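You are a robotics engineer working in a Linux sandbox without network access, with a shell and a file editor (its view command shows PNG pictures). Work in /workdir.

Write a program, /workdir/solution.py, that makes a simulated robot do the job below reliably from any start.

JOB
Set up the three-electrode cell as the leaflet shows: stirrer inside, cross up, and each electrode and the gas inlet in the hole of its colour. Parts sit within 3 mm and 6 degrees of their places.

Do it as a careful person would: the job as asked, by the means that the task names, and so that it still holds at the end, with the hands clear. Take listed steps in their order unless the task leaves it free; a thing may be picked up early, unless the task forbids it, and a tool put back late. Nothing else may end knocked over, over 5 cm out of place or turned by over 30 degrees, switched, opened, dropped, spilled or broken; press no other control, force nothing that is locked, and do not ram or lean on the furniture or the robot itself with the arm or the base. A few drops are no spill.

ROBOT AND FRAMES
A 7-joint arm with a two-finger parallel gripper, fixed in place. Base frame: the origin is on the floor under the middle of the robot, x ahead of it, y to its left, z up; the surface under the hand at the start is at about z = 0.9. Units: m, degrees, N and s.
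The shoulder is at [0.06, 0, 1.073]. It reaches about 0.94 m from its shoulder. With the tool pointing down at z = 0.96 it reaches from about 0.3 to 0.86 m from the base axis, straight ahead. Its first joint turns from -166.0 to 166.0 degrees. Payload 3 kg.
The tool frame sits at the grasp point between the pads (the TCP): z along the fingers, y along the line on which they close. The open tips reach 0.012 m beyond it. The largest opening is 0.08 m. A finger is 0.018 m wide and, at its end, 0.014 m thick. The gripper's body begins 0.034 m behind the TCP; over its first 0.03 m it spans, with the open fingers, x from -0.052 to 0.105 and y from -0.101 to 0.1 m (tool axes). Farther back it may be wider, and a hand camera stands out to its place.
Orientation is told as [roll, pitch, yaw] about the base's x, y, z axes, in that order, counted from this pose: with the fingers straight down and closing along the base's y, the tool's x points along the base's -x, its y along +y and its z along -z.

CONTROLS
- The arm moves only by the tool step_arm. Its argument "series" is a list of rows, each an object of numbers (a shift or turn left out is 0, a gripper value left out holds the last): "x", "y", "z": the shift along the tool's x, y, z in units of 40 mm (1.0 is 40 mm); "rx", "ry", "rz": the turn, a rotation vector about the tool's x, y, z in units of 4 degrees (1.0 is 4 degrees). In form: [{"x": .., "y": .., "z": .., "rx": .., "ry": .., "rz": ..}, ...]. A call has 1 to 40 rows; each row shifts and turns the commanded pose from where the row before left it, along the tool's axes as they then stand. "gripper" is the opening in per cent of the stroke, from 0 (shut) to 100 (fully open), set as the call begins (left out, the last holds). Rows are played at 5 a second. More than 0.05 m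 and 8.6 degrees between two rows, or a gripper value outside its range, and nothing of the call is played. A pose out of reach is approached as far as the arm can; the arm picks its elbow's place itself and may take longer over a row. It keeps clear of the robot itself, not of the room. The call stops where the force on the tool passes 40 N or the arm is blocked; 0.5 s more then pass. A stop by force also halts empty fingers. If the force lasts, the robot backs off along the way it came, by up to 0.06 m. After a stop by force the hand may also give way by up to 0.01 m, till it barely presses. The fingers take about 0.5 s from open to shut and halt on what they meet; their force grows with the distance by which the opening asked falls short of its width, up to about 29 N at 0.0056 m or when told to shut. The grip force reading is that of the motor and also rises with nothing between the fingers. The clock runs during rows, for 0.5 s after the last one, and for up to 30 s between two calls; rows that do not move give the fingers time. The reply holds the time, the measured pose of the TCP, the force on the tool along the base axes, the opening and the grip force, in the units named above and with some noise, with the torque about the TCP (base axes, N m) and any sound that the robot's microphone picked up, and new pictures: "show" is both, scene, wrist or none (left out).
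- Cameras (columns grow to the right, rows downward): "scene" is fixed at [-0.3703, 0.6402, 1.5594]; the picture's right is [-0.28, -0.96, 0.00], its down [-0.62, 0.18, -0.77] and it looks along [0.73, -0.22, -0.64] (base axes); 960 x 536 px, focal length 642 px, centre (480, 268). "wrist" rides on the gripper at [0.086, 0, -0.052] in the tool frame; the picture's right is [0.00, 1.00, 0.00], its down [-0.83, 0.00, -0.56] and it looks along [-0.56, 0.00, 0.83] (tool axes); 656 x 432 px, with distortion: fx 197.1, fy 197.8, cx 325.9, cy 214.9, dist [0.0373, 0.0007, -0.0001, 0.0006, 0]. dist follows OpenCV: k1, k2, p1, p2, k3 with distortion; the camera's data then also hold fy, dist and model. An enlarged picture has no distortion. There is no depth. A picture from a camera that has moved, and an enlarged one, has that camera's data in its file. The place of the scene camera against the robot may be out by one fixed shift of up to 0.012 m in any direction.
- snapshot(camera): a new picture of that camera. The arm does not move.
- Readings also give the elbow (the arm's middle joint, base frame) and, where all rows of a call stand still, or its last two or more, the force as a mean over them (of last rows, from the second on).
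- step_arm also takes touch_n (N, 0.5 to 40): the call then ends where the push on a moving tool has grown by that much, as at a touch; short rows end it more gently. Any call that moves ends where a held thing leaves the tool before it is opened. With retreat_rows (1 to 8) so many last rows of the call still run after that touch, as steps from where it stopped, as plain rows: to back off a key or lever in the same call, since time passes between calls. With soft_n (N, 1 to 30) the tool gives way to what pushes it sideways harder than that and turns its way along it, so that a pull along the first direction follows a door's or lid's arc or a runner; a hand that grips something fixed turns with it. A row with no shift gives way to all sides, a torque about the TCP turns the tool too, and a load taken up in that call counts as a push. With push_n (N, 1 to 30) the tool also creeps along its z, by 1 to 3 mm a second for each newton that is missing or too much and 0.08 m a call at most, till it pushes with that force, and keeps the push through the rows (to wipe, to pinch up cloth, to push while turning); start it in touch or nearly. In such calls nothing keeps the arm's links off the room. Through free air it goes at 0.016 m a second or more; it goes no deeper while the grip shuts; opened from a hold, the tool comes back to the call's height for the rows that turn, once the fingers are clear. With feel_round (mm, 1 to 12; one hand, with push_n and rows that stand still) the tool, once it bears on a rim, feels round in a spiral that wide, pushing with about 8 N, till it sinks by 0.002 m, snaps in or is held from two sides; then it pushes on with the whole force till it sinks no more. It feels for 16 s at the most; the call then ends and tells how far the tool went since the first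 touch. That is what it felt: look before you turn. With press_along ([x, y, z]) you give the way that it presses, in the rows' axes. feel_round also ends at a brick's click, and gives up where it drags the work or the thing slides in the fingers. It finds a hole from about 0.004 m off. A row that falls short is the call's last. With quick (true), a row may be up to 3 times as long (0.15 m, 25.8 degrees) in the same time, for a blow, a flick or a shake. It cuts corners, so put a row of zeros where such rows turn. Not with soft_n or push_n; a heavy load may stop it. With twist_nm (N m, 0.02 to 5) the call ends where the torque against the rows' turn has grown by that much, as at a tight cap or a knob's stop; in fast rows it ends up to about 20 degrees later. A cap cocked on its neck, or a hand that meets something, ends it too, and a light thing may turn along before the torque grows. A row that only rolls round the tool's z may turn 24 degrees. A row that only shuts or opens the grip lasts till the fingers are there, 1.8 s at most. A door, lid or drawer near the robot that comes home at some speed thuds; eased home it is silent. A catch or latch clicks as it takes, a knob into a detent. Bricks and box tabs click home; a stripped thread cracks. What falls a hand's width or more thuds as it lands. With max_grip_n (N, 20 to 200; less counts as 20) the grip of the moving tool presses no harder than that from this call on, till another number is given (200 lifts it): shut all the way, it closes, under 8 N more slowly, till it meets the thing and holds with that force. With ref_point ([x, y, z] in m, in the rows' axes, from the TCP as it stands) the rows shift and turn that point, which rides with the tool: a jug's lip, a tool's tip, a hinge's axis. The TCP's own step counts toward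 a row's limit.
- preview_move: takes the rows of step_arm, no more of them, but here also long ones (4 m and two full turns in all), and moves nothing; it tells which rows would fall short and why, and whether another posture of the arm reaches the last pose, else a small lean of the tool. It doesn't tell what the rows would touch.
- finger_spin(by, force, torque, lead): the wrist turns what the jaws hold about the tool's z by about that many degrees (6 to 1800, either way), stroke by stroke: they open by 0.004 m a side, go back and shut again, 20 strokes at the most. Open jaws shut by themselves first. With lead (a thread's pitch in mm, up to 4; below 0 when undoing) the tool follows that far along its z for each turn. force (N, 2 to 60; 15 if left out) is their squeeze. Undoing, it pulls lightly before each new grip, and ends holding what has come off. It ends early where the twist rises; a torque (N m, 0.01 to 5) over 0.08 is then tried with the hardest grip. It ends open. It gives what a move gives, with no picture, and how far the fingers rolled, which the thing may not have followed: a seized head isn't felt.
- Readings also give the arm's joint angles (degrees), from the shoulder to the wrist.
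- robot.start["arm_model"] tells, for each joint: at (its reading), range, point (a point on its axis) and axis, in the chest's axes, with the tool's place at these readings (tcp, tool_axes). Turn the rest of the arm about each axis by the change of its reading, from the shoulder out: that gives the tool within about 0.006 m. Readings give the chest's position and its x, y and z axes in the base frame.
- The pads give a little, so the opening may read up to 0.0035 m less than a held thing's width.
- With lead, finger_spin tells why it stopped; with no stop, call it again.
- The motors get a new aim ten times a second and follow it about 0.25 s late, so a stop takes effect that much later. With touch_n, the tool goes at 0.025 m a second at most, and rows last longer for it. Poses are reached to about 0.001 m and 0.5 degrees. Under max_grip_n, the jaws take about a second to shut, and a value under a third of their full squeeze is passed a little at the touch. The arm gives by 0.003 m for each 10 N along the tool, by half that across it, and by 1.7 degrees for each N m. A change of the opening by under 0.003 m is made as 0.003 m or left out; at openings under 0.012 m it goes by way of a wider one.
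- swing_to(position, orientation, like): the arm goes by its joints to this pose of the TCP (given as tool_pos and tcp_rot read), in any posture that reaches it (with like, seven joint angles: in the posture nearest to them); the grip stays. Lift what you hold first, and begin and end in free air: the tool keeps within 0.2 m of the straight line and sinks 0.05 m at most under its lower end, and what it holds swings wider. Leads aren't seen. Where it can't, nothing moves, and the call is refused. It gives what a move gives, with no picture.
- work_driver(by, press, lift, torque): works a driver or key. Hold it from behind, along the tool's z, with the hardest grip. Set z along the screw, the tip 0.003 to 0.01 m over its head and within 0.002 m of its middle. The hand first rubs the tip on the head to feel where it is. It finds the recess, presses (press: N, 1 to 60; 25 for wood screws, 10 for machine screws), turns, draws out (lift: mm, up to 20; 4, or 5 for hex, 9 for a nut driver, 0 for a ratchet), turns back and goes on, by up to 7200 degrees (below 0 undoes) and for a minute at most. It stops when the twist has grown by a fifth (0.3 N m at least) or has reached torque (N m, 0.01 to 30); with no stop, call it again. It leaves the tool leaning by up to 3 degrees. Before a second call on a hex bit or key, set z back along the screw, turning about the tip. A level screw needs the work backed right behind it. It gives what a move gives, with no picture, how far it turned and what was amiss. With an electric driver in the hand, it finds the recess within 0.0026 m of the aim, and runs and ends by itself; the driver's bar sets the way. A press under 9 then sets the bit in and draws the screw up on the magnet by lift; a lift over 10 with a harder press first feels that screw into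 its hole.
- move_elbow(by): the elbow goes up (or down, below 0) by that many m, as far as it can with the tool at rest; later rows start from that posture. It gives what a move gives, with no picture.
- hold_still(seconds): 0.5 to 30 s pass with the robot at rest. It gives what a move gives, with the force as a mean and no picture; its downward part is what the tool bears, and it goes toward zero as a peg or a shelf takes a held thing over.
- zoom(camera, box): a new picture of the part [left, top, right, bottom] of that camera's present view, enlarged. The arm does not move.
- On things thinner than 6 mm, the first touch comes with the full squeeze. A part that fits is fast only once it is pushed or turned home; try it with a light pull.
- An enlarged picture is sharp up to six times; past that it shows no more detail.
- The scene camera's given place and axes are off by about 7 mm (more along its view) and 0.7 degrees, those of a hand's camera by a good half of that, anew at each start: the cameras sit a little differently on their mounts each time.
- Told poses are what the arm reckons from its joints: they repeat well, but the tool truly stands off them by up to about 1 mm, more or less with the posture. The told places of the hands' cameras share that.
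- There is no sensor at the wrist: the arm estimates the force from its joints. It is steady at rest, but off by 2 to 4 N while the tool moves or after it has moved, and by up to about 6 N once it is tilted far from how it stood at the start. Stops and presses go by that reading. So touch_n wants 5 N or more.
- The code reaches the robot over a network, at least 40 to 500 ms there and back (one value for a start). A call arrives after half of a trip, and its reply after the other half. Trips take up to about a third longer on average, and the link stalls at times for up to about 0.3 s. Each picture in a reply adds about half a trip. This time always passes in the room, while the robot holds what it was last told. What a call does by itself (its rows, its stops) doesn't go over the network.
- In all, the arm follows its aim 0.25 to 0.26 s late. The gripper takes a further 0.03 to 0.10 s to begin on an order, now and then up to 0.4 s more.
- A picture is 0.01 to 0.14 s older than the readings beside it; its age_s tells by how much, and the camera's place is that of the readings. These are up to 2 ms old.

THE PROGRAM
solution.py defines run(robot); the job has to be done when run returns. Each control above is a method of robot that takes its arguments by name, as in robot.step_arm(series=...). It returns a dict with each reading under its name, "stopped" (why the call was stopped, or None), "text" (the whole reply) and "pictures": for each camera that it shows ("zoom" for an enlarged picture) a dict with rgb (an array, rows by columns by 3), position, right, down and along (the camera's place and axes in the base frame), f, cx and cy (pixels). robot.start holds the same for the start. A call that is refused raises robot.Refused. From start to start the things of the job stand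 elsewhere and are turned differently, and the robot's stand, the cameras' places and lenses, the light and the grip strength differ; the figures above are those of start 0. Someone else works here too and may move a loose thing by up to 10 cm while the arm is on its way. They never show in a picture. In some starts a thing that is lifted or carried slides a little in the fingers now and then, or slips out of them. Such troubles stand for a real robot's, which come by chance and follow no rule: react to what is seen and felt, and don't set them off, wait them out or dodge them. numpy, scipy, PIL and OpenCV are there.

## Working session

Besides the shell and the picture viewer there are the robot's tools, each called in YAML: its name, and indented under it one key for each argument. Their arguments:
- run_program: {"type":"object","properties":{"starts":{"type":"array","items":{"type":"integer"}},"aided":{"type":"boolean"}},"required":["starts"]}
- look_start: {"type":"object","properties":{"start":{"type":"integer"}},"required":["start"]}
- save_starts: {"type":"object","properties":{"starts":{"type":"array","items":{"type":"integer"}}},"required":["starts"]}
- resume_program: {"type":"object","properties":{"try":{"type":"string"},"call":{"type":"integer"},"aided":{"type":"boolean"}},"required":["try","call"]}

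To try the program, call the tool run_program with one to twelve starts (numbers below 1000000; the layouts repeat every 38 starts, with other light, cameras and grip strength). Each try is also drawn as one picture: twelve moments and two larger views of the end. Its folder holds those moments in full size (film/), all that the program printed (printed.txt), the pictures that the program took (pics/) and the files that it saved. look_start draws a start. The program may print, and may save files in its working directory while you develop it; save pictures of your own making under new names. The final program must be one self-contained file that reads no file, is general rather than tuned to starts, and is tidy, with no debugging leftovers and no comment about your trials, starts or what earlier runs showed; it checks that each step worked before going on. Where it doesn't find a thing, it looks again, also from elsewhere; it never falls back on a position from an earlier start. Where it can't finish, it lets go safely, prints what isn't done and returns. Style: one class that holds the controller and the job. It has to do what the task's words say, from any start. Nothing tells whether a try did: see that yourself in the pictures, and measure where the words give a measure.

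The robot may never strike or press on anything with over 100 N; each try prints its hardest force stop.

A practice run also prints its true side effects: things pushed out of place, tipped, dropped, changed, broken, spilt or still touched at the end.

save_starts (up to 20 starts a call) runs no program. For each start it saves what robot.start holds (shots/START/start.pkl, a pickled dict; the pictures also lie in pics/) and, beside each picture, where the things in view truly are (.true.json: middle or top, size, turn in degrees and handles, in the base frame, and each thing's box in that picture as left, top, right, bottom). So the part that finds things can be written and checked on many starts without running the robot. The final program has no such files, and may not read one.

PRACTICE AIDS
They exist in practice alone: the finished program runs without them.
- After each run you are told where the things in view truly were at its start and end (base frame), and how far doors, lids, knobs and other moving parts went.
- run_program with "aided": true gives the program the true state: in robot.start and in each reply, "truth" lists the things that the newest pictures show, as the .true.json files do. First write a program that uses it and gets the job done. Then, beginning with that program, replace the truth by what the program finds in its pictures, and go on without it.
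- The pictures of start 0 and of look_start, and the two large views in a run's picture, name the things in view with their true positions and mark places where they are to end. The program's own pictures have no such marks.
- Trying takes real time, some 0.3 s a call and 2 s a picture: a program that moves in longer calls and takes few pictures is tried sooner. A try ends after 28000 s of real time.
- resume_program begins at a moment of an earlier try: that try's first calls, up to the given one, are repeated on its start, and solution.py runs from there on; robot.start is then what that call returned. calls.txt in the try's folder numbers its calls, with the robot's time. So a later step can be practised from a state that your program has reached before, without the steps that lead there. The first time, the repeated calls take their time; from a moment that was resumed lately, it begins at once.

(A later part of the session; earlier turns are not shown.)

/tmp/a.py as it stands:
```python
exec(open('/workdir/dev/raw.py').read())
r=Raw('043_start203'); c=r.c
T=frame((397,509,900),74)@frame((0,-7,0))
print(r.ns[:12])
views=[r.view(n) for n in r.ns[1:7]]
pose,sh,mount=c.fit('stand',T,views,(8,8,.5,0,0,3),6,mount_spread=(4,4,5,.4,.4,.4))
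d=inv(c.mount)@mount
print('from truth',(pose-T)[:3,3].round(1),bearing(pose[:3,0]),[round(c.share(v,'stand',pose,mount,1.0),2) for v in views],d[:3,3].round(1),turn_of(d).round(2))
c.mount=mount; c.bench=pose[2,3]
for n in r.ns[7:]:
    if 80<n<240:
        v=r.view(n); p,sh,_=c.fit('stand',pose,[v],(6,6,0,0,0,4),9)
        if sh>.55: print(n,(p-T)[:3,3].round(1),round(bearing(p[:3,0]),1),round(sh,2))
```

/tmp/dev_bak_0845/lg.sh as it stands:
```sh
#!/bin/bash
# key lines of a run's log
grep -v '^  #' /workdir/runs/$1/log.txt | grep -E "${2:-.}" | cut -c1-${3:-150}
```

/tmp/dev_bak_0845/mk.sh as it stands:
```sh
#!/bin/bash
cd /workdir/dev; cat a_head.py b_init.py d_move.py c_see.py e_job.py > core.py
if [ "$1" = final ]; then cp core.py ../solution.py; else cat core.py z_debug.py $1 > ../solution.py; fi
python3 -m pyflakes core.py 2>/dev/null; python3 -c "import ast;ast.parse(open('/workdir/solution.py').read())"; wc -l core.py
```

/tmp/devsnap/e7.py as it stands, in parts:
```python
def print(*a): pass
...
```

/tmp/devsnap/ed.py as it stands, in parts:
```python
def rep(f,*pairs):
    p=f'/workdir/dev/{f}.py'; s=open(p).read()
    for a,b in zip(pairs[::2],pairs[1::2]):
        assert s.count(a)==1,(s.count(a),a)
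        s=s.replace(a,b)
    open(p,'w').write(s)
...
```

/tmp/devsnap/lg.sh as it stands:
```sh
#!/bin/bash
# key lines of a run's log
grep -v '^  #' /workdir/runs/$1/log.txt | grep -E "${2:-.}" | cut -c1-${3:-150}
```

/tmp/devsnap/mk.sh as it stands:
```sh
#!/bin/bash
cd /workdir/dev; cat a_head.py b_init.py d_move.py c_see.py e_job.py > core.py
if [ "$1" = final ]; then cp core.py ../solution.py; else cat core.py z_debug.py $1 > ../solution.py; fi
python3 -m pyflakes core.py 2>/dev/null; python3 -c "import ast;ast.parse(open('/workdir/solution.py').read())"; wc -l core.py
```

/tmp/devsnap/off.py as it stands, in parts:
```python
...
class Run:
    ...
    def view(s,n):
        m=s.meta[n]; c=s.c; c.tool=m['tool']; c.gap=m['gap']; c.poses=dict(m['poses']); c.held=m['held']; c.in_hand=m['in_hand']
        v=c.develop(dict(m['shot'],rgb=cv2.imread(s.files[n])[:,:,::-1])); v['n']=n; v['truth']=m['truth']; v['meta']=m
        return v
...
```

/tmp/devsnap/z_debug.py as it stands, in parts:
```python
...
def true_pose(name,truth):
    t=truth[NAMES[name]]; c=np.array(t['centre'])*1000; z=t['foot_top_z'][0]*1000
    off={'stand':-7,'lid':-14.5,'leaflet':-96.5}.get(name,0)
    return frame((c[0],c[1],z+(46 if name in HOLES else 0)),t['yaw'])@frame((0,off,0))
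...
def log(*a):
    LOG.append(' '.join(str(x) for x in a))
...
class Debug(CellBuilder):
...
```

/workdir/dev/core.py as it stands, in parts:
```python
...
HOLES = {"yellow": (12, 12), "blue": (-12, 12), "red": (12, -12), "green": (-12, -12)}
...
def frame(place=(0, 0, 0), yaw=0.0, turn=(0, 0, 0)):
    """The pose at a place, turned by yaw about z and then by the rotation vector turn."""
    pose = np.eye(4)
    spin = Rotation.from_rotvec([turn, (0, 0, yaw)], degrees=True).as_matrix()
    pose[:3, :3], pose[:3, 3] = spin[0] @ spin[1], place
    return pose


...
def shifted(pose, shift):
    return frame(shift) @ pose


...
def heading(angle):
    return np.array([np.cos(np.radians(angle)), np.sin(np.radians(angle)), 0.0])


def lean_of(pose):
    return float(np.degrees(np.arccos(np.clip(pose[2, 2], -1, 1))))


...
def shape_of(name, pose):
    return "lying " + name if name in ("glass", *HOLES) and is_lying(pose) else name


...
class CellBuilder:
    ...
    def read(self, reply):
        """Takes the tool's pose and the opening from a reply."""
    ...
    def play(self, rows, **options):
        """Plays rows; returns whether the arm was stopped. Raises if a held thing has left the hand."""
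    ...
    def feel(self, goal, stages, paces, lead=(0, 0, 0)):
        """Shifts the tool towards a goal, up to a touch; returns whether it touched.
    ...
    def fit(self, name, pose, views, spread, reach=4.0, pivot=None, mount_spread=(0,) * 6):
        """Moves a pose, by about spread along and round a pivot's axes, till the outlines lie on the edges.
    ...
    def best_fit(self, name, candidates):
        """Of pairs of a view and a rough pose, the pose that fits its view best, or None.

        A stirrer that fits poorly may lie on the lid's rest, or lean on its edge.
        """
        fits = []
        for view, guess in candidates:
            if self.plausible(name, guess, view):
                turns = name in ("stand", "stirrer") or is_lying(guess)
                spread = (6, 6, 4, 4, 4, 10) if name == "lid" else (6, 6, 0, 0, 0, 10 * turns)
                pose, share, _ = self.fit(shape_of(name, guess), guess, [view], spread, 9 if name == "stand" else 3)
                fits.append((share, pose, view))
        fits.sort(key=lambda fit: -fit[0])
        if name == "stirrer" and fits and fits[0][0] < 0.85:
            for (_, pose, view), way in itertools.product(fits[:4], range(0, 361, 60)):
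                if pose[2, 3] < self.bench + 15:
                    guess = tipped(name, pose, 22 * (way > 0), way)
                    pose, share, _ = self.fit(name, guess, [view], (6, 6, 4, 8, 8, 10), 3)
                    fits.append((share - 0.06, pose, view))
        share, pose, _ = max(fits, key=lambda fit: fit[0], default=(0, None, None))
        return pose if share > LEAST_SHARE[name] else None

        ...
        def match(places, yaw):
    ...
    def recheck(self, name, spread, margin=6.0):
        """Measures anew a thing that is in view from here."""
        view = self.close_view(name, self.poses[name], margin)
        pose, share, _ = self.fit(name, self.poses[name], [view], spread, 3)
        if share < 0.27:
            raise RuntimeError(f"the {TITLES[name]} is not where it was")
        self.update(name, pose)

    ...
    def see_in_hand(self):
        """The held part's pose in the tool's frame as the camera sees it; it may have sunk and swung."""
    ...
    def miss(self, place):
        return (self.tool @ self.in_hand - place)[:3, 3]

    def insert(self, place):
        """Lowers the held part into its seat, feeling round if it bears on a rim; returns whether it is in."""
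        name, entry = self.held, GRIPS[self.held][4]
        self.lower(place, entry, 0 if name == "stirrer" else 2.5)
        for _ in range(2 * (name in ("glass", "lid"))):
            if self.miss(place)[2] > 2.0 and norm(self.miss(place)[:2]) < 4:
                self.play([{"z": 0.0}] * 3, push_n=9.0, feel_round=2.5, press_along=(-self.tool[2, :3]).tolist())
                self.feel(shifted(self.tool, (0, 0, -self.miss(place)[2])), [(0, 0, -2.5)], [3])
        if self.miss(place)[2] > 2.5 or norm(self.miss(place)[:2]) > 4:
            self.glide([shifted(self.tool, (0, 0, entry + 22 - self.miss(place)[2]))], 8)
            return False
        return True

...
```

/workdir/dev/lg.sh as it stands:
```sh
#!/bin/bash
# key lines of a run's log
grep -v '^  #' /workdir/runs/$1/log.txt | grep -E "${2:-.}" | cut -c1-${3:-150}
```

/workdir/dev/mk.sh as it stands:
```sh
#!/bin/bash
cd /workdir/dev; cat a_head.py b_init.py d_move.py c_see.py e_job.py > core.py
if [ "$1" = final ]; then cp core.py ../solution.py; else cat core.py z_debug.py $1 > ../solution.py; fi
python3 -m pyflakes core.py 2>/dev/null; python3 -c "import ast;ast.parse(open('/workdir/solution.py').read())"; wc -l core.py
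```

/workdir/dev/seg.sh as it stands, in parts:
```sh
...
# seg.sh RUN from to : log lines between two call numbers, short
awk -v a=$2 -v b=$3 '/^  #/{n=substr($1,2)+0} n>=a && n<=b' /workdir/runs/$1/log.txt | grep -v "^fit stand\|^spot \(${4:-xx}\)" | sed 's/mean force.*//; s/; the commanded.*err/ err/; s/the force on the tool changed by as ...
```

resume_program:
  try: "043_start203"
  call: 126
  aided: true

```text
start 203: the program ran to its end; ended at 203 s after 1 calls; force stops 0; side effects: ec lid is still touched; picture: runs/050_start203/film.png
truly, at the start (base frame, m): cell stand middle [0.397, 0.509, 0.957], turned 74.0 degrees; glass cell middle [0.445, 0.663, 0.93], turned 171.0 degrees; stirrer disc middle [0.338, 0.641, 0.907], turned 28.0 degrees; cell lid middle [0.194, 0.749, 0.913], turned 52.0 degrees; reference electrode middle [0.554, 0.439, 0.953], turned -18.0 degrees; working electrode middle [0.592, 0.426, 0.953], turned -18.0 degrees; gas inlet middle [0.63, 0.414, 0.954], turned -18.0 degrees; counter electrode middle [0.668, 0.401, 0.953], turned -18.0 degrees; electrode holder middle [0.611, 0.42, 0.93], turned -18.0 degrees
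truly, at the end (base frame, m): cell stand middle [0.397, 0.509, 0.957], turned 74.0 degrees; glass cell middle [0.404, 0.507, 0.96], turned 116.0 degrees; stirrer disc middle [0.404, 0.507, 0.941], turned -17.0 degrees; cell lid middle [0.388, 0.511, 1.001], turned 74.0 degrees; electrode cell leaflet middle [0.607, 0.749, 1.033], turned -45.0 degrees; lid rest middle [0.278, 0.801, 0.903], turned -45.0 degrees
[0.4042, 0.5068, 1.0099] [0.1, 0.2, 174.7] [2.1, -0.7, 0.8] 0.0582
cell stand [397. 509. 957.] 74.0 0 [0.9, 1.014]
glass cell [404. 507. 960.] 116.0 0 [0.93, 0.99]
stirrer disc [404. 507. 941.] -17.0 0 [0.934, 0.947]
cell lid [ 388.  511. 1001.] 74.0 13 [0.981, 1.022]
```

resume_program:
  try: "043_start203"
  call: 127
  aided: true

```text
start 203: the program ran to its end; ended at 208 s after 1 calls; force stops 0; side effects: ec lid is still touched; picture: runs/051_start203/film.png
truly, at the start (base frame, m): cell stand middle [0.397, 0.509, 0.957], turned 74.0 degrees; glass cell middle [0.445, 0.663, 0.93], turned 171.0 degrees; stirrer disc middle [0.338, 0.641, 0.907], turned 28.0 degrees; cell lid middle [0.194, 0.749, 0.913], turned 52.0 degrees; reference electrode middle [0.554, 0.439, 0.953], turned -18.0 degrees; working electrode middle [0.592, 0.426, 0.953], turned -18.0 degrees; gas inlet middle [0.63, 0.414, 0.954], turned -18.0 degrees; counter electrode middle [0.668, 0.401, 0.953], turned -18.0 degrees; electrode holder middle [0.611, 0.42, 0.93], turned -18.0 degrees
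truly, at the end (base frame, m): cell stand middle [0.397, 0.509, 0.957], turned 74.0 degrees; glass cell middle [0.404, 0.508, 0.96], turned 117.0 degrees; stirrer disc middle [0.404, 0.507, 0.941], turned -15.0 degrees; cell lid middle [0.388, 0.512, 1.001], turned 75.0 degrees; electrode cell leaflet middle [0.607, 0.749, 1.033], turned -45.0 degrees; lid rest middle [0.278, 0.801, 0.903], turned -45.0 degrees
[0.4045, 0.5081, 1.0101] [0.2, 0.0, 175.8] [1.7, -0.8, -1.3] 0.0582
cell stand [397. 509. 957.] 74.0 0 [0.9, 1.014]
glass cell [404. 508. 960.] 117.0 0 [0.93, 0.99]
stirrer disc [404. 507. 941.] -15.0 0 [0.934, 0.947]
cell lid [ 388.  512. 1001.] 75.0 13 [0.981, 1.022]
```

```bash
cd /workdir && for r in $(grep -l "PRINT feel" runs/03[468]*/log.txt runs/04*/log.txt); do echo "== $r"; grep -A3 -B1 "PRINT feel" $r | sed 's/mean force.*//; s/; the commanded.*err/ err/; s/the force on the tool changed by as much as was asked/TOUCH/; s/  */ /g' | cut -c1-260 | head -9; done | head -90
```

```text
== runs/036_start64/log.txt
 #105 t184 rows 9 {'touch_n': 7.0} [ 251.4 556.2 1011. ] [0.0, 0.2, -131.3] F [-4.2, 2.7, 2.9] w 0.0582 39.3 stopped in row 7: TOUCH err [-0.1 0.6 9.2] [0.1 0.2 0.1]
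PRINT feel lid
 #106 t188 rows 3 {'push_n': 9.0, 'feel_round': 2.5, 'press_along': [-0.003490651415223732, 2.168404344971009e-19, 0.9999939076577904]} [ 250.9 556.4 1010.6] [0.1, 0.2, -132.1] F [-1.5, 1.0, 2.0] w 0.0582 39.8 
 #107 t190 rows 4 {'touch_n': 7.0} [ 250.9 556.3 1010.7] [0.0, 0.3, -132.1] F [-2.6, -0.3, 1.3] w 0.0582 39.6 stopped in row 3: TOUCH err [ 0. -0.1 8.9] [-0.1 -0.1 -0. ]
PRINT feel lid
 #108 t194 rows 3 {'push_n': 9.0, 'feel_round': 2.5, 'press_along': [-0.00523596383141958, 2.168404344971009e-19, 0.999986292247427]} [ 250.9 556.4 1010.7] [-0.1, 0.0, -132.1] F [-2.0, 1.0, 0.1] w 0.0582 40.7 
 #109 t195 rows 4 {'touch_n': 7.0} [ 250.9 556.4 1010.7] [-0.1, 0.0, -132.1] F [-1.2, -1.1, 0.4] w 0.0582 40.2 stopped in row 2: TOUCH err [0. 0. 8.9] [-0. 0. 0.]
 #110 t197 rows 7 [ 251.1 556.6 1051.2] [-0.1, 0.0, -132.2] F [0.0, 0.3, -1.4] w 0.0582 40.0 err [-0.3 -0. -0.1] [ 0. -0. -0.1]
--
== runs/038_start60/log.txt
 #126 t211 rows 9 {'touch_n': 7.0} [ 306.3 496.4 1009.1] [0.0, -29.6, 159.5] F [-0.6, -2.3, 3.1] w 0.0585 24.2 stopped in row 8: TOUCH err [3.1 0.5 4.3] [ 0.1 -0.2 0. ]
PRINT feel lid
 #127 t228 rows 3 {'push_n': 9.0, 'feel_round': 2.5, 'press_along': [0.49394186658423106, -1.3877787807814457e-17, 0.8694949295052191]} [ 303.7 495.2 1008.6] [0.3, -30.0, 157.4] F [-1.7, -0.6, 8.9] w 0.0585 24.2 
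 #128 t229 rows 3 {'touch_n': 7.0} [ 303.8 495.3 1008.6] [0.4, -30.0, 157.4] F [-1.4, -2.0, 2.6] w 0.0585 24.2 stopped in row 2: TOUCH err [2.3 0.1 4.2] [ 0.1 -0. -0. ]
PRINT feel lid
 #129 t234 rows 3 {'push_n': 9.0, 'feel_round': 2.5, 'press_along': [0.4999999999999999, -0.006045948768466425, 0.8660042993562381]} [ 304.2 496.3 1008.7] [0.6, -29.9, 158.1] F [0.0, -0.6, 1.7] w 0.0585 24.3 
 #130 t235 rows 3 {'touch_n': 7.0} [ 304.2 496.3 1008.6] [0.6, -29.9, 158.1] F [1.6, -0.2, 2.5] w 0.0585 24.2 stopped in row 2: TOUCH err [ 2.4 -0. 4.1] [ 0. -0. 0.]
 #131 t236 rows 4 {'gripper': 87.62499999999999} [ 304.2 496.3 1008.7] [0.6, -29.9, 158.1] F [1.8, 0.3, 1.9] w 0.0707 0.0 
== runs/038_start74/log.txt
 #173 t336 rows 7 {'touch_n': 7.0} [ 703.2 40.7 1024.7] [0.1, -0.2, -54.6] F [0.4, -0.5, 0.4] w 0.0581 44.1 stopped in row 7: TOUCH err [-0.6 0.2 1.8] [-0. 0.4 0.2]
PRINT feel lid
 #174 t355 rows 3 {'push_n': 9.0, 'feel_round': 2.5, 'press_along': [0.0034906514152237326, -0.0017453177327606357, 0.9999923845803574]} [ 703.1 40.2 1004.4] [-0.3, -0.5, -51.5] F [-7.5, -8.6, 7.8] w 0.0583 44.8 
 #175 t356 rows 3 {'touch_n': 7.0} [ 703.4 40.7 1004.4] [-0.4, -0.3, -52.2] F [-8.8, -7.0, 13.1] w 0.0583 44.4 err [-0.2 -0.5 3. ] [-0.1 -0.2 -0.7]
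 #176 t359 rows 4 {'gripper': 87.375} [ 703.4 40.6 1004.5] [-0.4, -0.4, -52.3] F [1.0, -1.9, -1.2] w 0.0702 0.0 
```

```bash
cd /workdir/dev && cat ed.py && python3 - <<'E'
from ed import *
rep('c_see','''                pose, share, _ = self.fit(shape_of(name, guess), guess, [view], spread, 9 if name == "stand" else 3)
                fits.append((share, pose, view))
''','''                for reach in (3, 9) if name == "stand" else (3,):
                    pose, share, _ = self.fit(shape_of(name, guess), guess, [view], spread, reach)
                    fits.append((share, pose, view))
''')
rep('e_job','''        pose, share, _ = self.fit(name, self.poses[name], [view], spread, 3)
        if share < 0.27:''','''        fits = [self.fit(name, self.poses[name], [view], spread, reach) for reach in (3, 8)]
        pose, share, _ = max(fits, key=lambda fit: fit[1])
        if share < 0.27:''')
rep('e_job','''    def insert(self, place):
        """Lowers the held part into its seat, feeling round if it bears on a rim; returns whether it is in."""
''','''    def bears_on_rim(self, place):
        """Whether the held part stands above its seat without having tipped, as a lid does that catches the rod."""
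        return (self.miss(place)[2] > 2.0 and norm(self.miss(place)[:2]) < 4
                and (self.held != "lid" or lean_of(self.tool @ inv(self.sight_error) @ self.see_in_hand()) < 5))

    def insert(self, place):
        """Lowers the held part into its seat, feeling round if it bears on a rim; returns whether it is in."""
''')
rep('e_job','''            if self.miss(place)[2] > 2.0 and norm(self.miss(place)[:2]) < 4:
                self.play([{"z": 0.0}] * 3, push_n=9.0, feel_round=2.5, press_along=(-self.tool[2, :3]).tolist())
                self.feel(shifted(self.tool, (0, 0, -self.miss(place)[2])), [(0, 0, -2.5)], [3])
''','''            if not self.bears_on_rim(place):
                break
            self.play([{"z": 0.0}] * 3, push_n=9.0, feel_round=2.5, press_along=(-self.tool[2, :3]).tolist())
            self.feel(shifted(self.tool, (0, 0, -self.miss(place)[2])), [(0, 0, -2.5)], [3])
''')
E
./mk.sh; cd ..; python3 /tmp/a.py >/dev/null; cat > /tmp/c.py <<'E'
exec(open('/workdir/dev/off.py').read())
import re
from multiprocessing import Pool
def job(run):
    r=Run(run); c=r.c; out=[]; rng=np.random.default_rng(1); prev=''
    for l in open(r.dir+'/log.txt'):
        if l.startswith('====='): cur=l.split()[1]
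        m=re.match(r'fit lid \[(\d+)\] ',l)
        if not(m and cur in HOLES): continue
        v=r.view(int(m[1])); T=true_pose('lid',v['truth']); P=c.poses['lid']
        for off in (0,4.5):
            S=shifted(P,off*heading(rng.uniform(0,360))); res=[]
            F=[c.fit('lid',S,[v],(1.5,1.5,.3,.2,.2,1),k) for k in (3,8)]
            for f in (*F,max(F,key=lambda f:f[1])): res+=[norm((f[0]-T)[:2,3]),f[1]]
            out.append((off,res))
    return out
runs=[d.split('/')[-1] for d in sorted(glob.glob('/workdir/runs/03[68]_*')+glob.glob('/workdir/runs/042_*'))]
with Pool(2) as p: R=sum(p.map(job,runs),[])
for off in(0,4.5):
    A=np.array([x[1] for x in R if x[0]==off]); print(off,len(A))
    for k,nm in enumerate(('3','8','best')):
        e,s=A[:,2*k],A[:,2*k+1]; print('  ',nm.ljust(6),'err',np.percentile(e,[50,90,99,100]).round(1),'>2.5:',(e>2.5).sum(),'share',np.percentile(s,[0,2,10,50]).round(2))
E
OMP_NUM_THREADS=1 timeout 500 python3 /tmp/c.py; ls dev/x*.py; sed -n 1,40p dev/$(ls -t dev | grep '^x' | head -1)
```

```text
def rep(f,*pairs):
    p=f'/workdir/dev/{f}.py'; s=open(p).read()
    for a,b in zip(pairs[::2],pairs[1::2]):
        assert s.count(a)==1,(s.count(a),a)
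        s=s.replace(a,b)
    open(p,'w').write(s)
def swap(f,start,end,new):
    p=f'/workdir/dev/{f}.py'; s=open(p).read(); a=s.index(start); b=s.index(end,a+1) if end else len(s)
    open(p,'w').write(s[:a]+new+s[b:])
1420 core.py
0 129
   3      err [0.6 1.2 1.5 1.6] >2.5: 0 share [0.82 0.83 0.84 0.91]
   8      err [0.6 1.2 1.5 1.6] >2.5: 0 share [0.82 0.83 0.84 0.91]
   best   err [0.6 1.2 1.5 1.6] >2.5: 0 share [0.82 0.83 0.84 0.92]
4.5 129
   3      err [0.7 3.  6.3 7.3] >2.5: 15 share [0.09 0.14 0.25 0.91]
   8      err [0.6 1.2 1.6 7. ] >2.5: 1 share [0.1  0.82 0.84 0.92]
   best   err [0.6 1.2 1.6 6.8] >2.5: 1 share [0.15 0.82 0.84 0.92]
dev/x1.py
dev/x2.py
dev/x3.py
dev/x4.py
dev/x6.py
dev/x7.py
dev/x8.py
def _run(s):
    s.glide([shifted(s.tool, (0, 0, max(1255 - s.tool[2, 3], 0)))], 40)
    rng=np.random.default_rng(0); res=[]
    s.overlook(55,480,3)
    while len(res)<220:
        az=55+rng.uniform(-25,25); r=rng.uniform(290,560); roll=rng.uniform(-85,186); z=rng.uniform(915,1120)
        goal=frame((*(SHOULDER+r*heading(az))[:2],z),az+roll)@frame(turn=(0,rng.uniform(-55,55),0))@FINGERS_DOWN
        d=norm(s.wrist(goal)-SHOULDER)
        if not 240<d<340 or not -86<s.roll(goal)<187: continue
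        t=s.robot.r.preview_move(series=s.rows(s.between(s.tool,goal,40,10)))['text']
        res.append((round(d),t.startswith('every row is in reach'),round(r),round(roll),round(z),round(180-lean_of(goal)),t[:110]))
    for lo in range(240,340,20): builtins.print(lo,sum(x[1] for x in res if lo<=x[0]<lo+20),sum(1 for x in res if lo<=x[0]<lo+20))
    for x in sorted([x for x in res if not x[1]])[-14:]: builtins.print(x)
Debug.run=_run
```

```bash
cd /workdir && cat > dev/x9.py <<'E'
_ins=Debug.insert
def _insert(s,place):
    if s.held=='lid' and not getattr(s,'once',0):
        s.once=1; a=int(abs(place[0,3])*1000)%4*90; print('mis-aim',a); place=place@frame(2.5*heading(a))
    return _ins(s,place)
Debug.insert=_insert
E
dev/mk.sh x9.py
```

```text
1420 core.py
```

run_program:
  starts: [205,203,216,229,200,225]
  aided: true

```text
start 205: the program ran to its end; ended at 371 s after 252 calls; force stops 0; side effects: none; picture: runs/052_start205/film.png
truly, at the start (base frame, m): cell stand middle [0.368, 0.429, 0.957], turned -141.0 degrees; glass cell middle [0.247, 0.502, 0.93], turned -36.0 degrees; stirrer disc middle [0.177, 0.419, 0.907], turned -102.0 degrees; cell lid middle [0.161, 0.622, 0.915], turned -65.0 degrees; reference electrode middle [0.433, 0.311, 0.953], turned -56.0 degrees; working electrode middle [0.455, 0.278, 0.953], turned -56.0 degrees; gas inlet middle [0.478, 0.245, 0.954], turned -56.0 degrees; counter electrode middle [0.5, 0.212, 0.953], turned -56.0 degrees; electrode holder middle [0.466, 0.262, 0.93], turned -56.0 degrees
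truly, at the end (base frame, m): cell stand middle [0.368, 0.429, 0.957], turned -141.0 degrees; glass cell middle [0.364, 0.435, 0.96], turned -21.0 degrees; stirrer disc middle [0.364, 0.435, 0.94], turned -139.0 degrees; cell lid middle [0.373, 0.424, 0.992], turned -141.0 degrees; reference electrode middle [0.381, 0.433, 0.995], turned -98.0 degrees; working electrode middle [0.366, 0.452, 0.995], turned -22.0 degrees; gas inlet middle [0.362, 0.418, 0.996], turned -42.0 degrees; counter electrode middle [0.347, 0.437, 0.995], turned 48.0 degrees; electrode cell leaflet middle [0.536, 0.607, 1.033], turned -45.0 degrees; electrode holder middle [0.467, 0.262, 0.93], turned -56.0 degrees
mis-aim 180
not in lid
The cell is set up.
cpu 37 t 371 calls 252

start 203: the program ran to its end; ended at 413 s after 266 calls; force stops 0; side effects: none; picture: runs/052_start203/film.png
truly, at the start (base frame, m): cell stand middle [0.397, 0.509, 0.957], turned 74.0 degrees; glass cell middle [0.445, 0.663, 0.93], turned 171.0 degrees; stirrer disc middle [0.338, 0.641, 0.907], turned 28.0 degrees; cell lid middle [0.194, 0.749, 0.913], turned 52.0 degrees; reference electrode middle [0.554, 0.439, 0.953], turned -18.0 degrees; working electrode middle [0.592, 0.426, 0.953], turned -18.0 degrees; gas inlet middle [0.63, 0.414, 0.954], turned -18.0 degrees; counter electrode middle [0.668, 0.401, 0.953], turned -18.0 degrees; electrode holder middle [0.611, 0.42, 0.93], turned -18.0 degrees
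truly, at the end (base frame, m): cell stand middle [0.397, 0.509, 0.957], turned 74.0 degrees; glass cell middle [0.403, 0.507, 0.96], turned 125.0 degrees; cell lid middle [0.389, 0.51, 0.992], turned 73.0 degrees; reference electrode middle [0.388, 0.498, 0.995], turned 42.0 degrees; working electrode middle [0.412, 0.491, 0.995], turned 50.0 degrees; gas inlet middle [0.396, 0.521, 0.996], turned 14.0 degrees; counter electrode middle [0.419, 0.514, 0.995], turned -64.0 degrees; electrode holder middle [0.611, 0.42, 0.93], turned -18.0 degrees
Trouble: the glass is not where it was.
mis-aim 90
not in lid
The cell is set up.
cpu 42 t 413 calls 266

start 216: the program ran to its end; ended at 402 s after 253 calls; force stops 0; side effects: none; picture: runs/052_start216/film.png
truly, at the start (base frame, m): cell stand middle [0.251, 0.563, 0.957], turned 3.0 degrees; glass cell middle [0.028, 0.412, 0.93], turned 43.0 degrees; stirrer disc middle [0.011, 0.665, 0.913], turned 124.0 degrees; cell lid middle [0.301, 0.43, 0.909], turned -94.0 degrees; reference electrode middle [0.444, 0.527, 0.953], turned 27.0 degrees; working electrode middle [0.479, 0.545, 0.953], turned 27.0 degrees; gas inlet middle [0.515, 0.563, 0.954], turned 27.0 degrees; counter electrode middle [0.55, 0.581, 0.953], turned 27.0 degrees
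truly, at the end (base frame, m): cell stand middle [0.251, 0.563, 0.957], turned 3.0 degrees; glass cell middle [0.251, 0.556, 0.96], turned -175.0 degrees; stirrer disc middle [0.251, 0.556, 0.94], turned 2.0 degrees; cell lid middle [0.25, 0.57, 0.992], turned 1.0 degrees; reference electrode middle [0.238, 0.567, 0.995], turned -27.0 degrees; working electrode middle [0.238, 0.543, 0.995], turned 14.0 degrees; gas inlet middle [0.262, 0.568, 0.996], turned 64.0 degrees; counter electrode middle [0.262, 0.544, 0.995], turned 63.0 degrees; electrode cell leaflet middle [0.325, 0.779, 1.033], turned 8.0 degrees; electrode holder middle [0.497, 0.554, 0.93], turned 27.0 degrees; lid rest middle [0.022, 0.602, 0.903], turned 9.0 degrees
mis-aim 90
not in lid
The cell is set up.
cpu 36 t 402 calls 253

start 229: the program ran to its end; ended at 517 s after 223 calls; force stops 0; side effects: none; picture: runs/052_start229/film.png
truly, at the start (base frame, m): cell stand middle [0.423, 0.515, 0.957], turned -38.0 degrees; glass cell middle [0.357, 0.637, 0.93], turned -57.0 degrees; stirrer disc middle [0.45, 0.825, 0.907], turned 22.0 degrees; cell lid middle [0.27, 0.582, 0.909], turned -116.0 degrees; reference electrode middle [0.497, 0.421, 0.953], turned -33.0 degrees; working electrode middle [0.531, 0.399, 0.953], turned -33.0 degrees; gas inlet middle [0.564, 0.377, 0.954], turned -33.0 degrees; counter electrode middle [0.598, 0.356, 0.953], turned -33.0 degrees; electrode holder middle [0.547, 0.388, 0.93], turned -33.0 degrees
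truly, at the end (base frame, m): cell stand middle [0.423, 0.515, 0.957], turned -38.0 degrees; glass cell middle [0.419, 0.51, 0.96], turned 81.0 degrees; stirrer disc middle [0.353, 0.769, 0.907], turned 19.0 degrees; cell lid middle [0.27, 0.582, 0.909], turned -116.0 degrees; reference electrode middle [0.497, 0.421, 0.953], turned -33.0 degrees; working electrode middle [0.531, 0.399, 0.953], turned -33.0 degrees; gas inlet middle [0.564, 0.377, 0.954], turned -33.0 degrees; counter electrode middle [0.598, 0.356, 0.953], turned -33.0 degrees; electrode holder middle [0.547, 0.388, 0.93], turned -33.0 degrees; electrode cell leaflet middle [0.645, 0.632, 1.033], turned -36.0 degrees
Trouble: the fingers did not close on the glass as they should.
draw stirrer [-68.7 -40.1] 0.0 slant 50
draw stirrer [-69.6 -39.7] 0.0 slant 45
draw stirrer [-69.2 -40. ] -0.0 slant 30
MOVED lid rest t316-320 cur stirrer [-5. -3.  0.] -1.0 0
Trouble: the fingers met something before they were round the stirrer.
Not in place: stirrer, lid, gas inlet, reference electrode, counter electrode, working electrode.
cpu 129 t 516 calls 223

start 200: the program ran to its end; ended at 514 s after 343 calls; force stops 0; side effects: none; picture: runs/052_start200/film.png
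truly, at the start (base frame, m): cell stand middle [0.322, 0.565, 0.957], turned 138.0 degrees; glass cell middle [0.127, 0.571, 0.93], turned -46.0 degrees; stirrer disc middle [0.253, 0.692, 0.907], turned -154.0 degrees; cell lid middle [-0.02, 0.835, 0.909], turned -25.0 degrees; reference electrode middle [0.424, 0.419, 0.953], turned -8.0 degrees; working electrode middle [0.463, 0.413, 0.953], turned -8.0 degrees; gas inlet middle [0.503, 0.408, 0.954], turned -8.0 degrees; counter electrode middle [0.543, 0.402, 0.953], turned -8.0 degrees; electrode holder middle [0.483, 0.411, 0.93], turned -8.0 degrees
truly, at the end (base frame, m): cell stand middle [0.322, 0.565, 0.957], turned 138.0 degrees; glass cell middle [0.326, 0.57, 0.96], turned -58.0 degrees; stirrer disc middle [0.326, 0.57, 0.94], turned 48.0 degrees; cell lid middle [0.316, 0.559, 0.992], turned 139.0 degrees; reference electrode middle [0.327, 0.554, 0.995], turned 112.0 degrees; working electrode middle [0.342, 0.572, 0.995], turned -64.0 degrees; gas inlet middle [0.309, 0.569, 0.996], turned 60.0 degrees; counter electrode middle [0.324, 0.587, 0.995], turned -4.0 degrees; electrode holder middle [0.483, 0.411, 0.93], turned -8.0 degrees; electrode cell leaflet middle [0.552, 0.697, 1.033], turned -41.0 degrees
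Trouble: the fingers did not close on the stirrer as they should.
relay stirrer
mis-aim 90
not in lid
not in yellow
The cell is set up.
cpu 54 t 514 calls 343

start 225: the program ran to its end; ended at 560 s after 361 calls; force stops 0; side effects: none; picture: runs/052_start225/film.png
truly, at the start (base frame, m): cell stand middle [0.211, 0.509, 0.957], turned -55.0 degrees; glass cell middle [0.257, 0.681, 0.93], turned 116.0 degrees; stirrer disc middle [0.097, 0.858, 0.907], turned 88.0 degrees; cell lid middle [0.05, 0.56, 0.909], turned 1.0 degrees; reference electrode middle [0.391, 0.361, 0.953], turned -7.0 degrees; working electrode middle [0.431, 0.356, 0.953], turned -7.0 degrees; gas inlet middle [0.47, 0.351, 0.954], turned -7.0 degrees; counter electrode middle [0.51, 0.346, 0.953], turned -7.0 degrees
truly, at the end (base frame, m): cell stand middle [0.211, 0.509, 0.957], turned -55.0 degrees; glass cell middle [0.205, 0.506, 0.96], turned -134.0 degrees; stirrer disc middle [0.205, 0.505, 0.94], turned 35.0 degrees; cell lid middle [0.216, 0.514, 0.992], turned -56.0 degrees; reference electrode middle [0.207, 0.523, 0.995], turned 87.0 degrees; working electrode middle [0.187, 0.509, 0.995], turned 112.0 degrees; gas inlet middle [0.221, 0.503, 0.996], turned 62.0 degrees; counter electrode middle [0.201, 0.489, 0.995], turned -18.0 degrees; lid rest middle [0.136, 0.73, 0.903], turned -45.0 degrees; electrode cell leaflet middle [0.529, 0.647, 1.033], turned -40.0 degrees
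relay stirrer
draw stirrer [1.4 5.8] -2.0 slant 0
mis-aim 0
not in lid
relay lid
feel lid
Trouble: the reference electrode does not sit in its place.
Trouble: the reference electrode is not where it was.
The cell is set up.
cpu 60 t 560 calls 361
```

```bash
cd /workdir && dev/lg.sh 052_start229 | grep -v "^spot \(stand\|lid\|yellow\|blue\|red\|green\|glass\)\|^fit stand" | sed -n '12,200p'
```

```text
fit glass [43, 45] share 0.79 moved [ 0.  -0.  -0.1] ERR 0.4 -0.3 1.1 lean 0.1/0
see glass 52 [ 0.5  0.3 -0.2] [-0.1  0.6 -0. ] prior ERR 0.6 -0.4 1.1 lean 0.1/0
see glass 56 [-0.4  0.2  0.4] [-0.3 -0.3 -0. ] prior ERR 0.6 -0.1 0.8 lean 0.3/0
fit seated glass [65] share 1.00 moved [-0.3  0.2  0. ] ERR -0.4 -0.1 0.8 lean 0.0/0
===== stirrer
spot stirrer [67, 68, 69, 70] 6 ERR 0.6 1.5 0.8 a-0.2 lean 0.0/0
spot stirrer [73] 4 ERR 0.0 -1.0 0.8 a0.3 lean 0.0/0
grip stirrer r 921 roll 164 slant 50 80 False room 5.0
spot stirrer [75] 3 ERR -0.3 -1.1 0.8 a0.2 lean 0.0/0
fit stirrer [73, 75] share 0.84 moved [ 0.   0.2 -0. ] ERR -0.6 -0.9 1.5 a0.4 lean 0.4/0
fit stirrer [73, 75] share 0.84 moved [-0.  0. -0.] ERR -0.5 -0.9 1.5 a0.3 lean 0.1/0
PRINT draw stirrer [-68.7 -40.1] 0.0 slant 50
===== stirrer
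spot stirrer [85, 86, 87, 88] 6 ERR 0.4 -0.8 1.5 a-0.8 lean 0.0/0
spot stirrer [91] 4 ERR -0.8 -0.4 1.5 a-0.1 lean 0.0/0
grip stirrer r 915 roll 164 slant 45 80 False room 9.3
spot stirrer [93] 3 ERR -0.8 -0.8 1.5 a0.1 lean 0.0/0
fit stirrer [91, 93] share 0.97 moved [-0.2 -0.  -0. ] ERR -0.8 -0.9 0.9 a-0.3 lean 1.6/0
fit stirrer [91, 93] share 0.98 moved [-0.  0.  0.] ERR -0.5 -0.7 0.9 a0.1 lean 0.1/0
PRINT draw stirrer [-69.6 -39.7] 0.0 slant 45
===== stirrer
spot stirrer [103, 104, 105, 106] 4 ERR None
spot stirrer [103, 104, 105, 106] 225 ERR 1.3 -0.9 0.8 a-0.8 lean 0.0/0
spot stirrer [109] 4 ERR 0.5 -1.0 0.8 a-0.2 lean 0.0/0
grip stirrer r 890 roll 171 slant 30 80 False room 13.9
spot stirrer [111] 3 ERR 0.4 -1.0 0.8 a-0.3 lean 0.0/0
fit stirrer [109, 111] share 0.85 moved [-0.  -0.1 -0. ] ERR 0.4 -1.1 1.0 a-0.5 lean 0.8/0
fit stirrer [109, 111] share 0.85 moved [-0. -0. -0.] ERR 0.4 -1.0 1.0 a-0.3 lean 0.1/0
PRINT draw stirrer [-69.2 -40. ] -0.0 slant 30
PRINT MOVED lid rest t316-320 cur stirrer [-5. -3.  0.] -1.0 0
===== stirrer
spot stirrer [121, 122, 123, 124] 4 ERR None
spot stirrer [121, 122, 123, 124] 225 ERR 0.3 -0.1 0.8 a-0.2 lean 0.0/0
spot stirrer [127] 5 ERR -0.1 -0.2 0.8 a0.4 lean 0.0/0
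grip stirrer r 821 roll -50 slant 10 40 True room 28.4
spot stirrer [129] 7 ERR -0.3 -0.5 0.8 a0.6 lean 0.0/0
fit stirrer [127, 129] share 1.00 moved [0.2 0.1 0.2] ERR -0.3 -0.4 1.1 a0.3 lean 0.6/0
fit stirrer [127, 129] share 1.00 moved [ 0.  0. -0.] ERR -0.4 -0.5 1.1 a0.4 lean 0.1/0
PRINT Trouble: the fingers met something before they were round the stirrer.
===== stirrer
spot stirrer [138, 139, 140, 141] 7 ERR 0.2 -0.1 1.1 a0.2 lean 0.1/0
spot stirrer [144] 5 ERR -0.4 -0.4 1.1 a0.5 lean 0.1/0
grip stirrer r 821 roll -50 slant 10 40 True room 28.6
spot stirrer [146] 7 ERR -0.5 -0.5 1.1 a0.7 lean 0.1/0
fit stirrer [144, 146] share 1.00 moved [0.  0.1 0.1] ERR -0.6 -0.4 1.3 a0.5 lean 0.5/0
fit stirrer [144, 146] share 1.00 moved [ 0.  0. -0.] ERR -0.6 -0.5 1.3 a0.5 lean 0.1/0
PRINT Trouble: the fingers met something before they were round the stirrer.
===== stirrer
spot stirrer [155, 156, 157, 158] 6 ERR 0.2 1.3 1.3 a-0.1 lean 0.0/0
spot stirrer [161] 5 ERR -0.1 -0.2 1.3 a0.7 lean 0.0/0
grip stirrer r 821 roll -50 slant 10 40 True room 28.1
spot stirrer [163] 6 ERR -0.3 -0.2 1.3 a0.4 lean 0.0/0
fit stirrer [161, 163] share 0.98 moved [0.  0.1 0.1] ERR -0.1 0.0 1.1 a0.6 lean 0.5/0
fit stirrer [161, 163] share 1.00 moved [-0.  0.  0.] ERR -0.1 -0.1 1.1 a0.6 lean 0.2/0
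PRINT Trouble: the fingers met something before they were round the stirrer.
===== stirrer
spot stirrer [172, 173, 174, 175] 6 ERR 0.3 0.7 1.1 a-0.2 lean 0.2/0
spot stirrer [178] 5 ERR -0.5 -0.4 1.1 a0.4 lean 0.2/0
grip stirrer r 822 roll -50 slant 10 40 True room 27.7
spot stirrer [180] 5 ERR -0.5 0.3 1.1 a0.8 lean 0.2/0
fit stirrer [178, 180] share 0.87 moved [-0.3 -0.  -0.1] ERR -0.2 0.5 0.5 a1.1 lean 0.8/0
fit stirrer [178, 180] share 0.90 moved [-0.  0. -0.] ERR -0.1 0.4 0.5 a0.8 lean 0.1/0
PRINT Trouble: the fingers met something before they were round the stirrer.
===== stirrer
spot stirrer [189, 190, 191, 192] 6 ERR 0.2 0.8 0.5 a-0.1 lean 0.1/0
spot stirrer [195] 5 ERR -0.1 0.5 0.5 a0.5 lean 0.1/0
grip stirrer r 823 roll -40 slant 10 40 True room 10.6
spot stirrer [197] 7 ERR 0.4 0.4 0.5 a0.2 lean 0.1/0
fit stirrer [195, 197] share 0.94 moved [ 0.3  0.  -0.2] ERR 0.1 0.0 1.1 a-0.3 lean 1.4/0
fit stirrer [195, 197] share 0.97 moved [ 0.   0.  -0.1] ERR -0.2 0.0 1.0 a0.2 lean 0.1/0
PRINT Trouble: the fingers met something before they were round the stirrer.
===== stirrer
spot stirrer [206, 207, 208, 209] 6 ERR 0.6 -0.2 1.0 a-0.6 lean 0.1/0
spot stirrer [212] 5 ERR -0.2 -0.3 1.0 a0.2 lean 0.1/0
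grip stirrer r 822 roll -50 slant 10 40 True room 27.9
spot stirrer [214] 6 ERR -0.2 -0.3 1.0 a0.5 lean 0.1/0
fit stirrer [212, 214] share 0.95 moved [0.1 0.1 0.1] ERR -0.1 -0.2 1.0 a0.3 lean 0.7/0
fit stirrer [212, 214] share 0.95 moved [ 0.  0. -0.] ERR -0.2 -0.3 1.0 a0.4 lean 0.1/0
PRINT Trouble: the fingers met something before they were round the stirrer.
PRINT Not in place: stirrer, lid, gas inlet, reference electrode, counter electrode, working electrode.
PRINT cpu 129 t 516 calls 223
```

```bash
cd /workdir && dev/lg.sh 052_start225 | grep -v "^spot \(stand\|yellow\|red\|green\|glass\|stirrer\)" | awk '/===== lid/{p=1} /===== red/{p=0} p' | cut -c1-130 | grep -v "^spot \(blue\|lid\) \[[0-9]*, "
```

```text
===== lid
spot lid [125] 2 ERR 0.7 -0.6 -0.1 a-0.1 lean 0.0/0
grip lid r 545 roll 10 slant 0 80 True room 24.9
spot lid [127] 2 ERR 0.4 -0.2 0.1 a-0.1 lean 0.0/0
fit lid [125, 127] share 0.88 moved [-0.1 -0.1 -0.4] ERR 0.4 -0.8 0.6 a-0.1 lean 0.3/0
see lid 134 [-1.   0.   0.4] [ 0.3 -0.1  0.1] prior ERR 0.5 -1.8 0.6 a-0.1 lean 0.3/0
fit stand [137] share 0.73 moved [-0.4 -0.1  0. ] ERR -0.2 0.6 -0.2 a-0.2 lean 0.0/0
fit stand [137] share 0.73 moved [-0.4 -0.1  0. ] ERR -0.2 0.6 -0.2 a-0.2 lean 0.0/0
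see lid 138 [-0.1  0.1  0. ] [-0.  0.  0.] prior ERR -1.0 -1.0 0.5 a-0.0 lean 0.3/0
PRINT mis-aim 0
see lid 144 [-1.9 -0.  -0.4] [  0.1 -21.4   0.7] prior ERR -1.5 -1.6 12.5 a-0.4 lean 0.3/22
PRINT not in lid
fit stand [147] share 0.81 moved [ 0.1 -0.1  0. ] ERR -0.1 0.5 -0.2 a-0.3 lean 0.0/0
fit stand [147] share 0.81 moved [ 0.1 -0.1  0. ] ERR -0.1 0.5 -0.2 a-0.3 lean 0.0/0
see lid 148 [-1.6 -0.  -0.3] [  0.2 -20.4   0.7] prior ERR -1.8 -1.1 12.0 a-0.4 lean 0.2/22
PRINT in hand lid [-4.8  0.  19.7] change [-4.9 -0.1 -0.9] [  0.1 -20.4   0.9]
fit stand [150] share 0.58 moved [ 0.  -0.4  0. ] ERR -0.1 0.1 -0.2 a-0.2 lean 0.0/0
fit stand [150] share 0.58 moved [ 0.  -0.4  0. ] ERR -0.1 0.1 -0.2 a-0.2 lean 0.0/0
see lid 151 [-0.2  0.  -0. ] [-0. -1. -0.] prior ERR -0.7 -1.3 1.0 a-0.1 lean 0.2/1
see lid 157 [-1.2  0.  -0.8] [ -0.4 -18.4   0.8] prior ERR -1.0 -1.0 11.2 a0.1 lean 0.4/19
PRINT not in lid
fit stand [160] share 0.62 moved [-0.1 -0.1  0. ] ERR -0.3 0.1 -0.2 a-0.2 lean 0.0/0
fit stand [160] share 0.62 moved [-0.1 -0.1  0. ] ERR -0.3 0.1 -0.2 a-0.2 lean 0.0/0
see lid 161 [-1.2 -0.  -0.8] [ -0.4 -18.5   0.8] prior ERR -1.8 -1.2 11.5 a-0.1 lean 0.2/18
PRINT in hand lid [-8.6  0.  17.4] change [-3.8 -0.  -2.3] [ -0.4 -18.4   0.9]
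PRINT relay lid
see lid 163 [-0.1  0.   0. ] [-0.  -0.2 -0. ] prior ERR 0.7 0.0 1.1 a-0.1 lean 0.2/0
===== lid
spot lid [179] 2 ERR 0.3 0.3 -0.5 a0.2 lean 0.0/0
grip lid r 760 roll 39 slant 0 80 True room 35.5
spot lid [181] 2 ERR 0.4 0.4 -0.0 a0.2 lean 0.0/0
fit lid [179, 181] share 0.99 moved [-0.  -0.1 -0. ] ERR 0.1 0.4 -0.4 a0.3 lean 0.3/0
see lid 188 [ 0.3  0.1 -0.3] [ 0.1  0.2 -0.1] prior ERR 0.3 -0.7 -0.4 a-0.7 lean 0.3/0
fit stand [191] share 0.76 moved [-0.6 -0.3  0. ] ERR -0.3 0.6 -0.2 a-0.2 lean 0.0/0
fit stand [191] share 0.75 moved [-0.6 -0.3  0. ] ERR -0.2 0.6 -0.2 a-0.2 lean 0.0/0
see lid 192 [-0.2  0.2  0.1] [0. 0. 0.] prior ERR -0.7 -0.2 0.1 a-0.0 lean 0.1/0
see lid 198 [-0.2  0.   0.1] [ 0.  -0.7 -0. ] prior ERR -0.1 0.3 0.3 a-0.5 lean 0.1/1
PRINT feel lid
fit lid [204] share 1.00 moved [-0.1 -0.5  0. ] ERR -0.2 -0.5 -0.2 a-0.1 lean 0.0/0
===== yellow
grip yellow r 540 roll -21 slant 0 30 True room 16.4
fit yellow [212, 214] share 0.96 moved [0.1 0.  0. ] ERR 0.3 -0.5 -0.2 lean 0.2/0
see yellow 221 [-0.   0.   0.1] [-0.  -0.2 -0. ] prior ERR 0.3 -0.4 -0.2 lean 0.2/0
fit lid [224] share 1.00 moved [-0.4 -0.7  0.2] ERR -0.3 -0.7 0.0 a-0.2 lean 0.0/0
fit lid [224] share 1.00 moved [-0.4 -0.7  0.2] ERR -0.3 -0.7 0.0 a-0.2 lean 0.0/0
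see yellow 225 [-0.   0.  -0.1] [-0.  -1.1 -0. ] prior ERR 0.1 0.0 -0.5 lean 0.1/0
fit yellow [234] share 0.86 moved [0.4 0.3 0. ] ERR -0.1 0.2 0.0 lean 0.0/0
===== blue
spot blue [242] 2 ERR 0.0 -0.2 -0.2 lean 0.0/0
grip blue r 492 roll -27 slant 0 30 True room 16.1
spot blue [244] 2 ERR 0.3 0.7 -0.2 lean 0.0/0
fit blue [242, 244] share 0.88 moved [-0.1 -0.1 -0.2] ERR -0.8 0.2 1.4 lean 0.5/0
see blue 251 [-0.   0.   1.2] [ 0. -2.  0.] prior ERR -0.7 -0.3 1.4 lean 0.5/1
fit lid [254] share 0.91 moved [0.2 0.4 0.2] ERR -0.0 -0.7 0.2 a-0.2 lean 0.1/0
fit lid [254] share 0.91 moved [0.2 0.4 0.2] ERR -0.0 -0.7 0.2 a-0.2 lean 0.1/0
see blue 255 [-0.   0.  -0.1] [-0.  -0.6 -0. ] prior ERR 1.1 -1.2 1.2 lean 0.3/0
fit blue [264] share 0.41 moved [-0.8  0.4  0. ] ERR 0.3 -0.9 0.2 lean 0.1/0
PRINT Trouble: the reference electrode does not sit in its place.
===== blue
spot blue [272] 2 ERR None
PRINT Trouble: the reference electrode is not where it was.
===== blue
fit blue [281] share 0.68 moved [-1.   0.7  0. ] ERR 0.1 -0.1 0.2 lean 0.1/0
```

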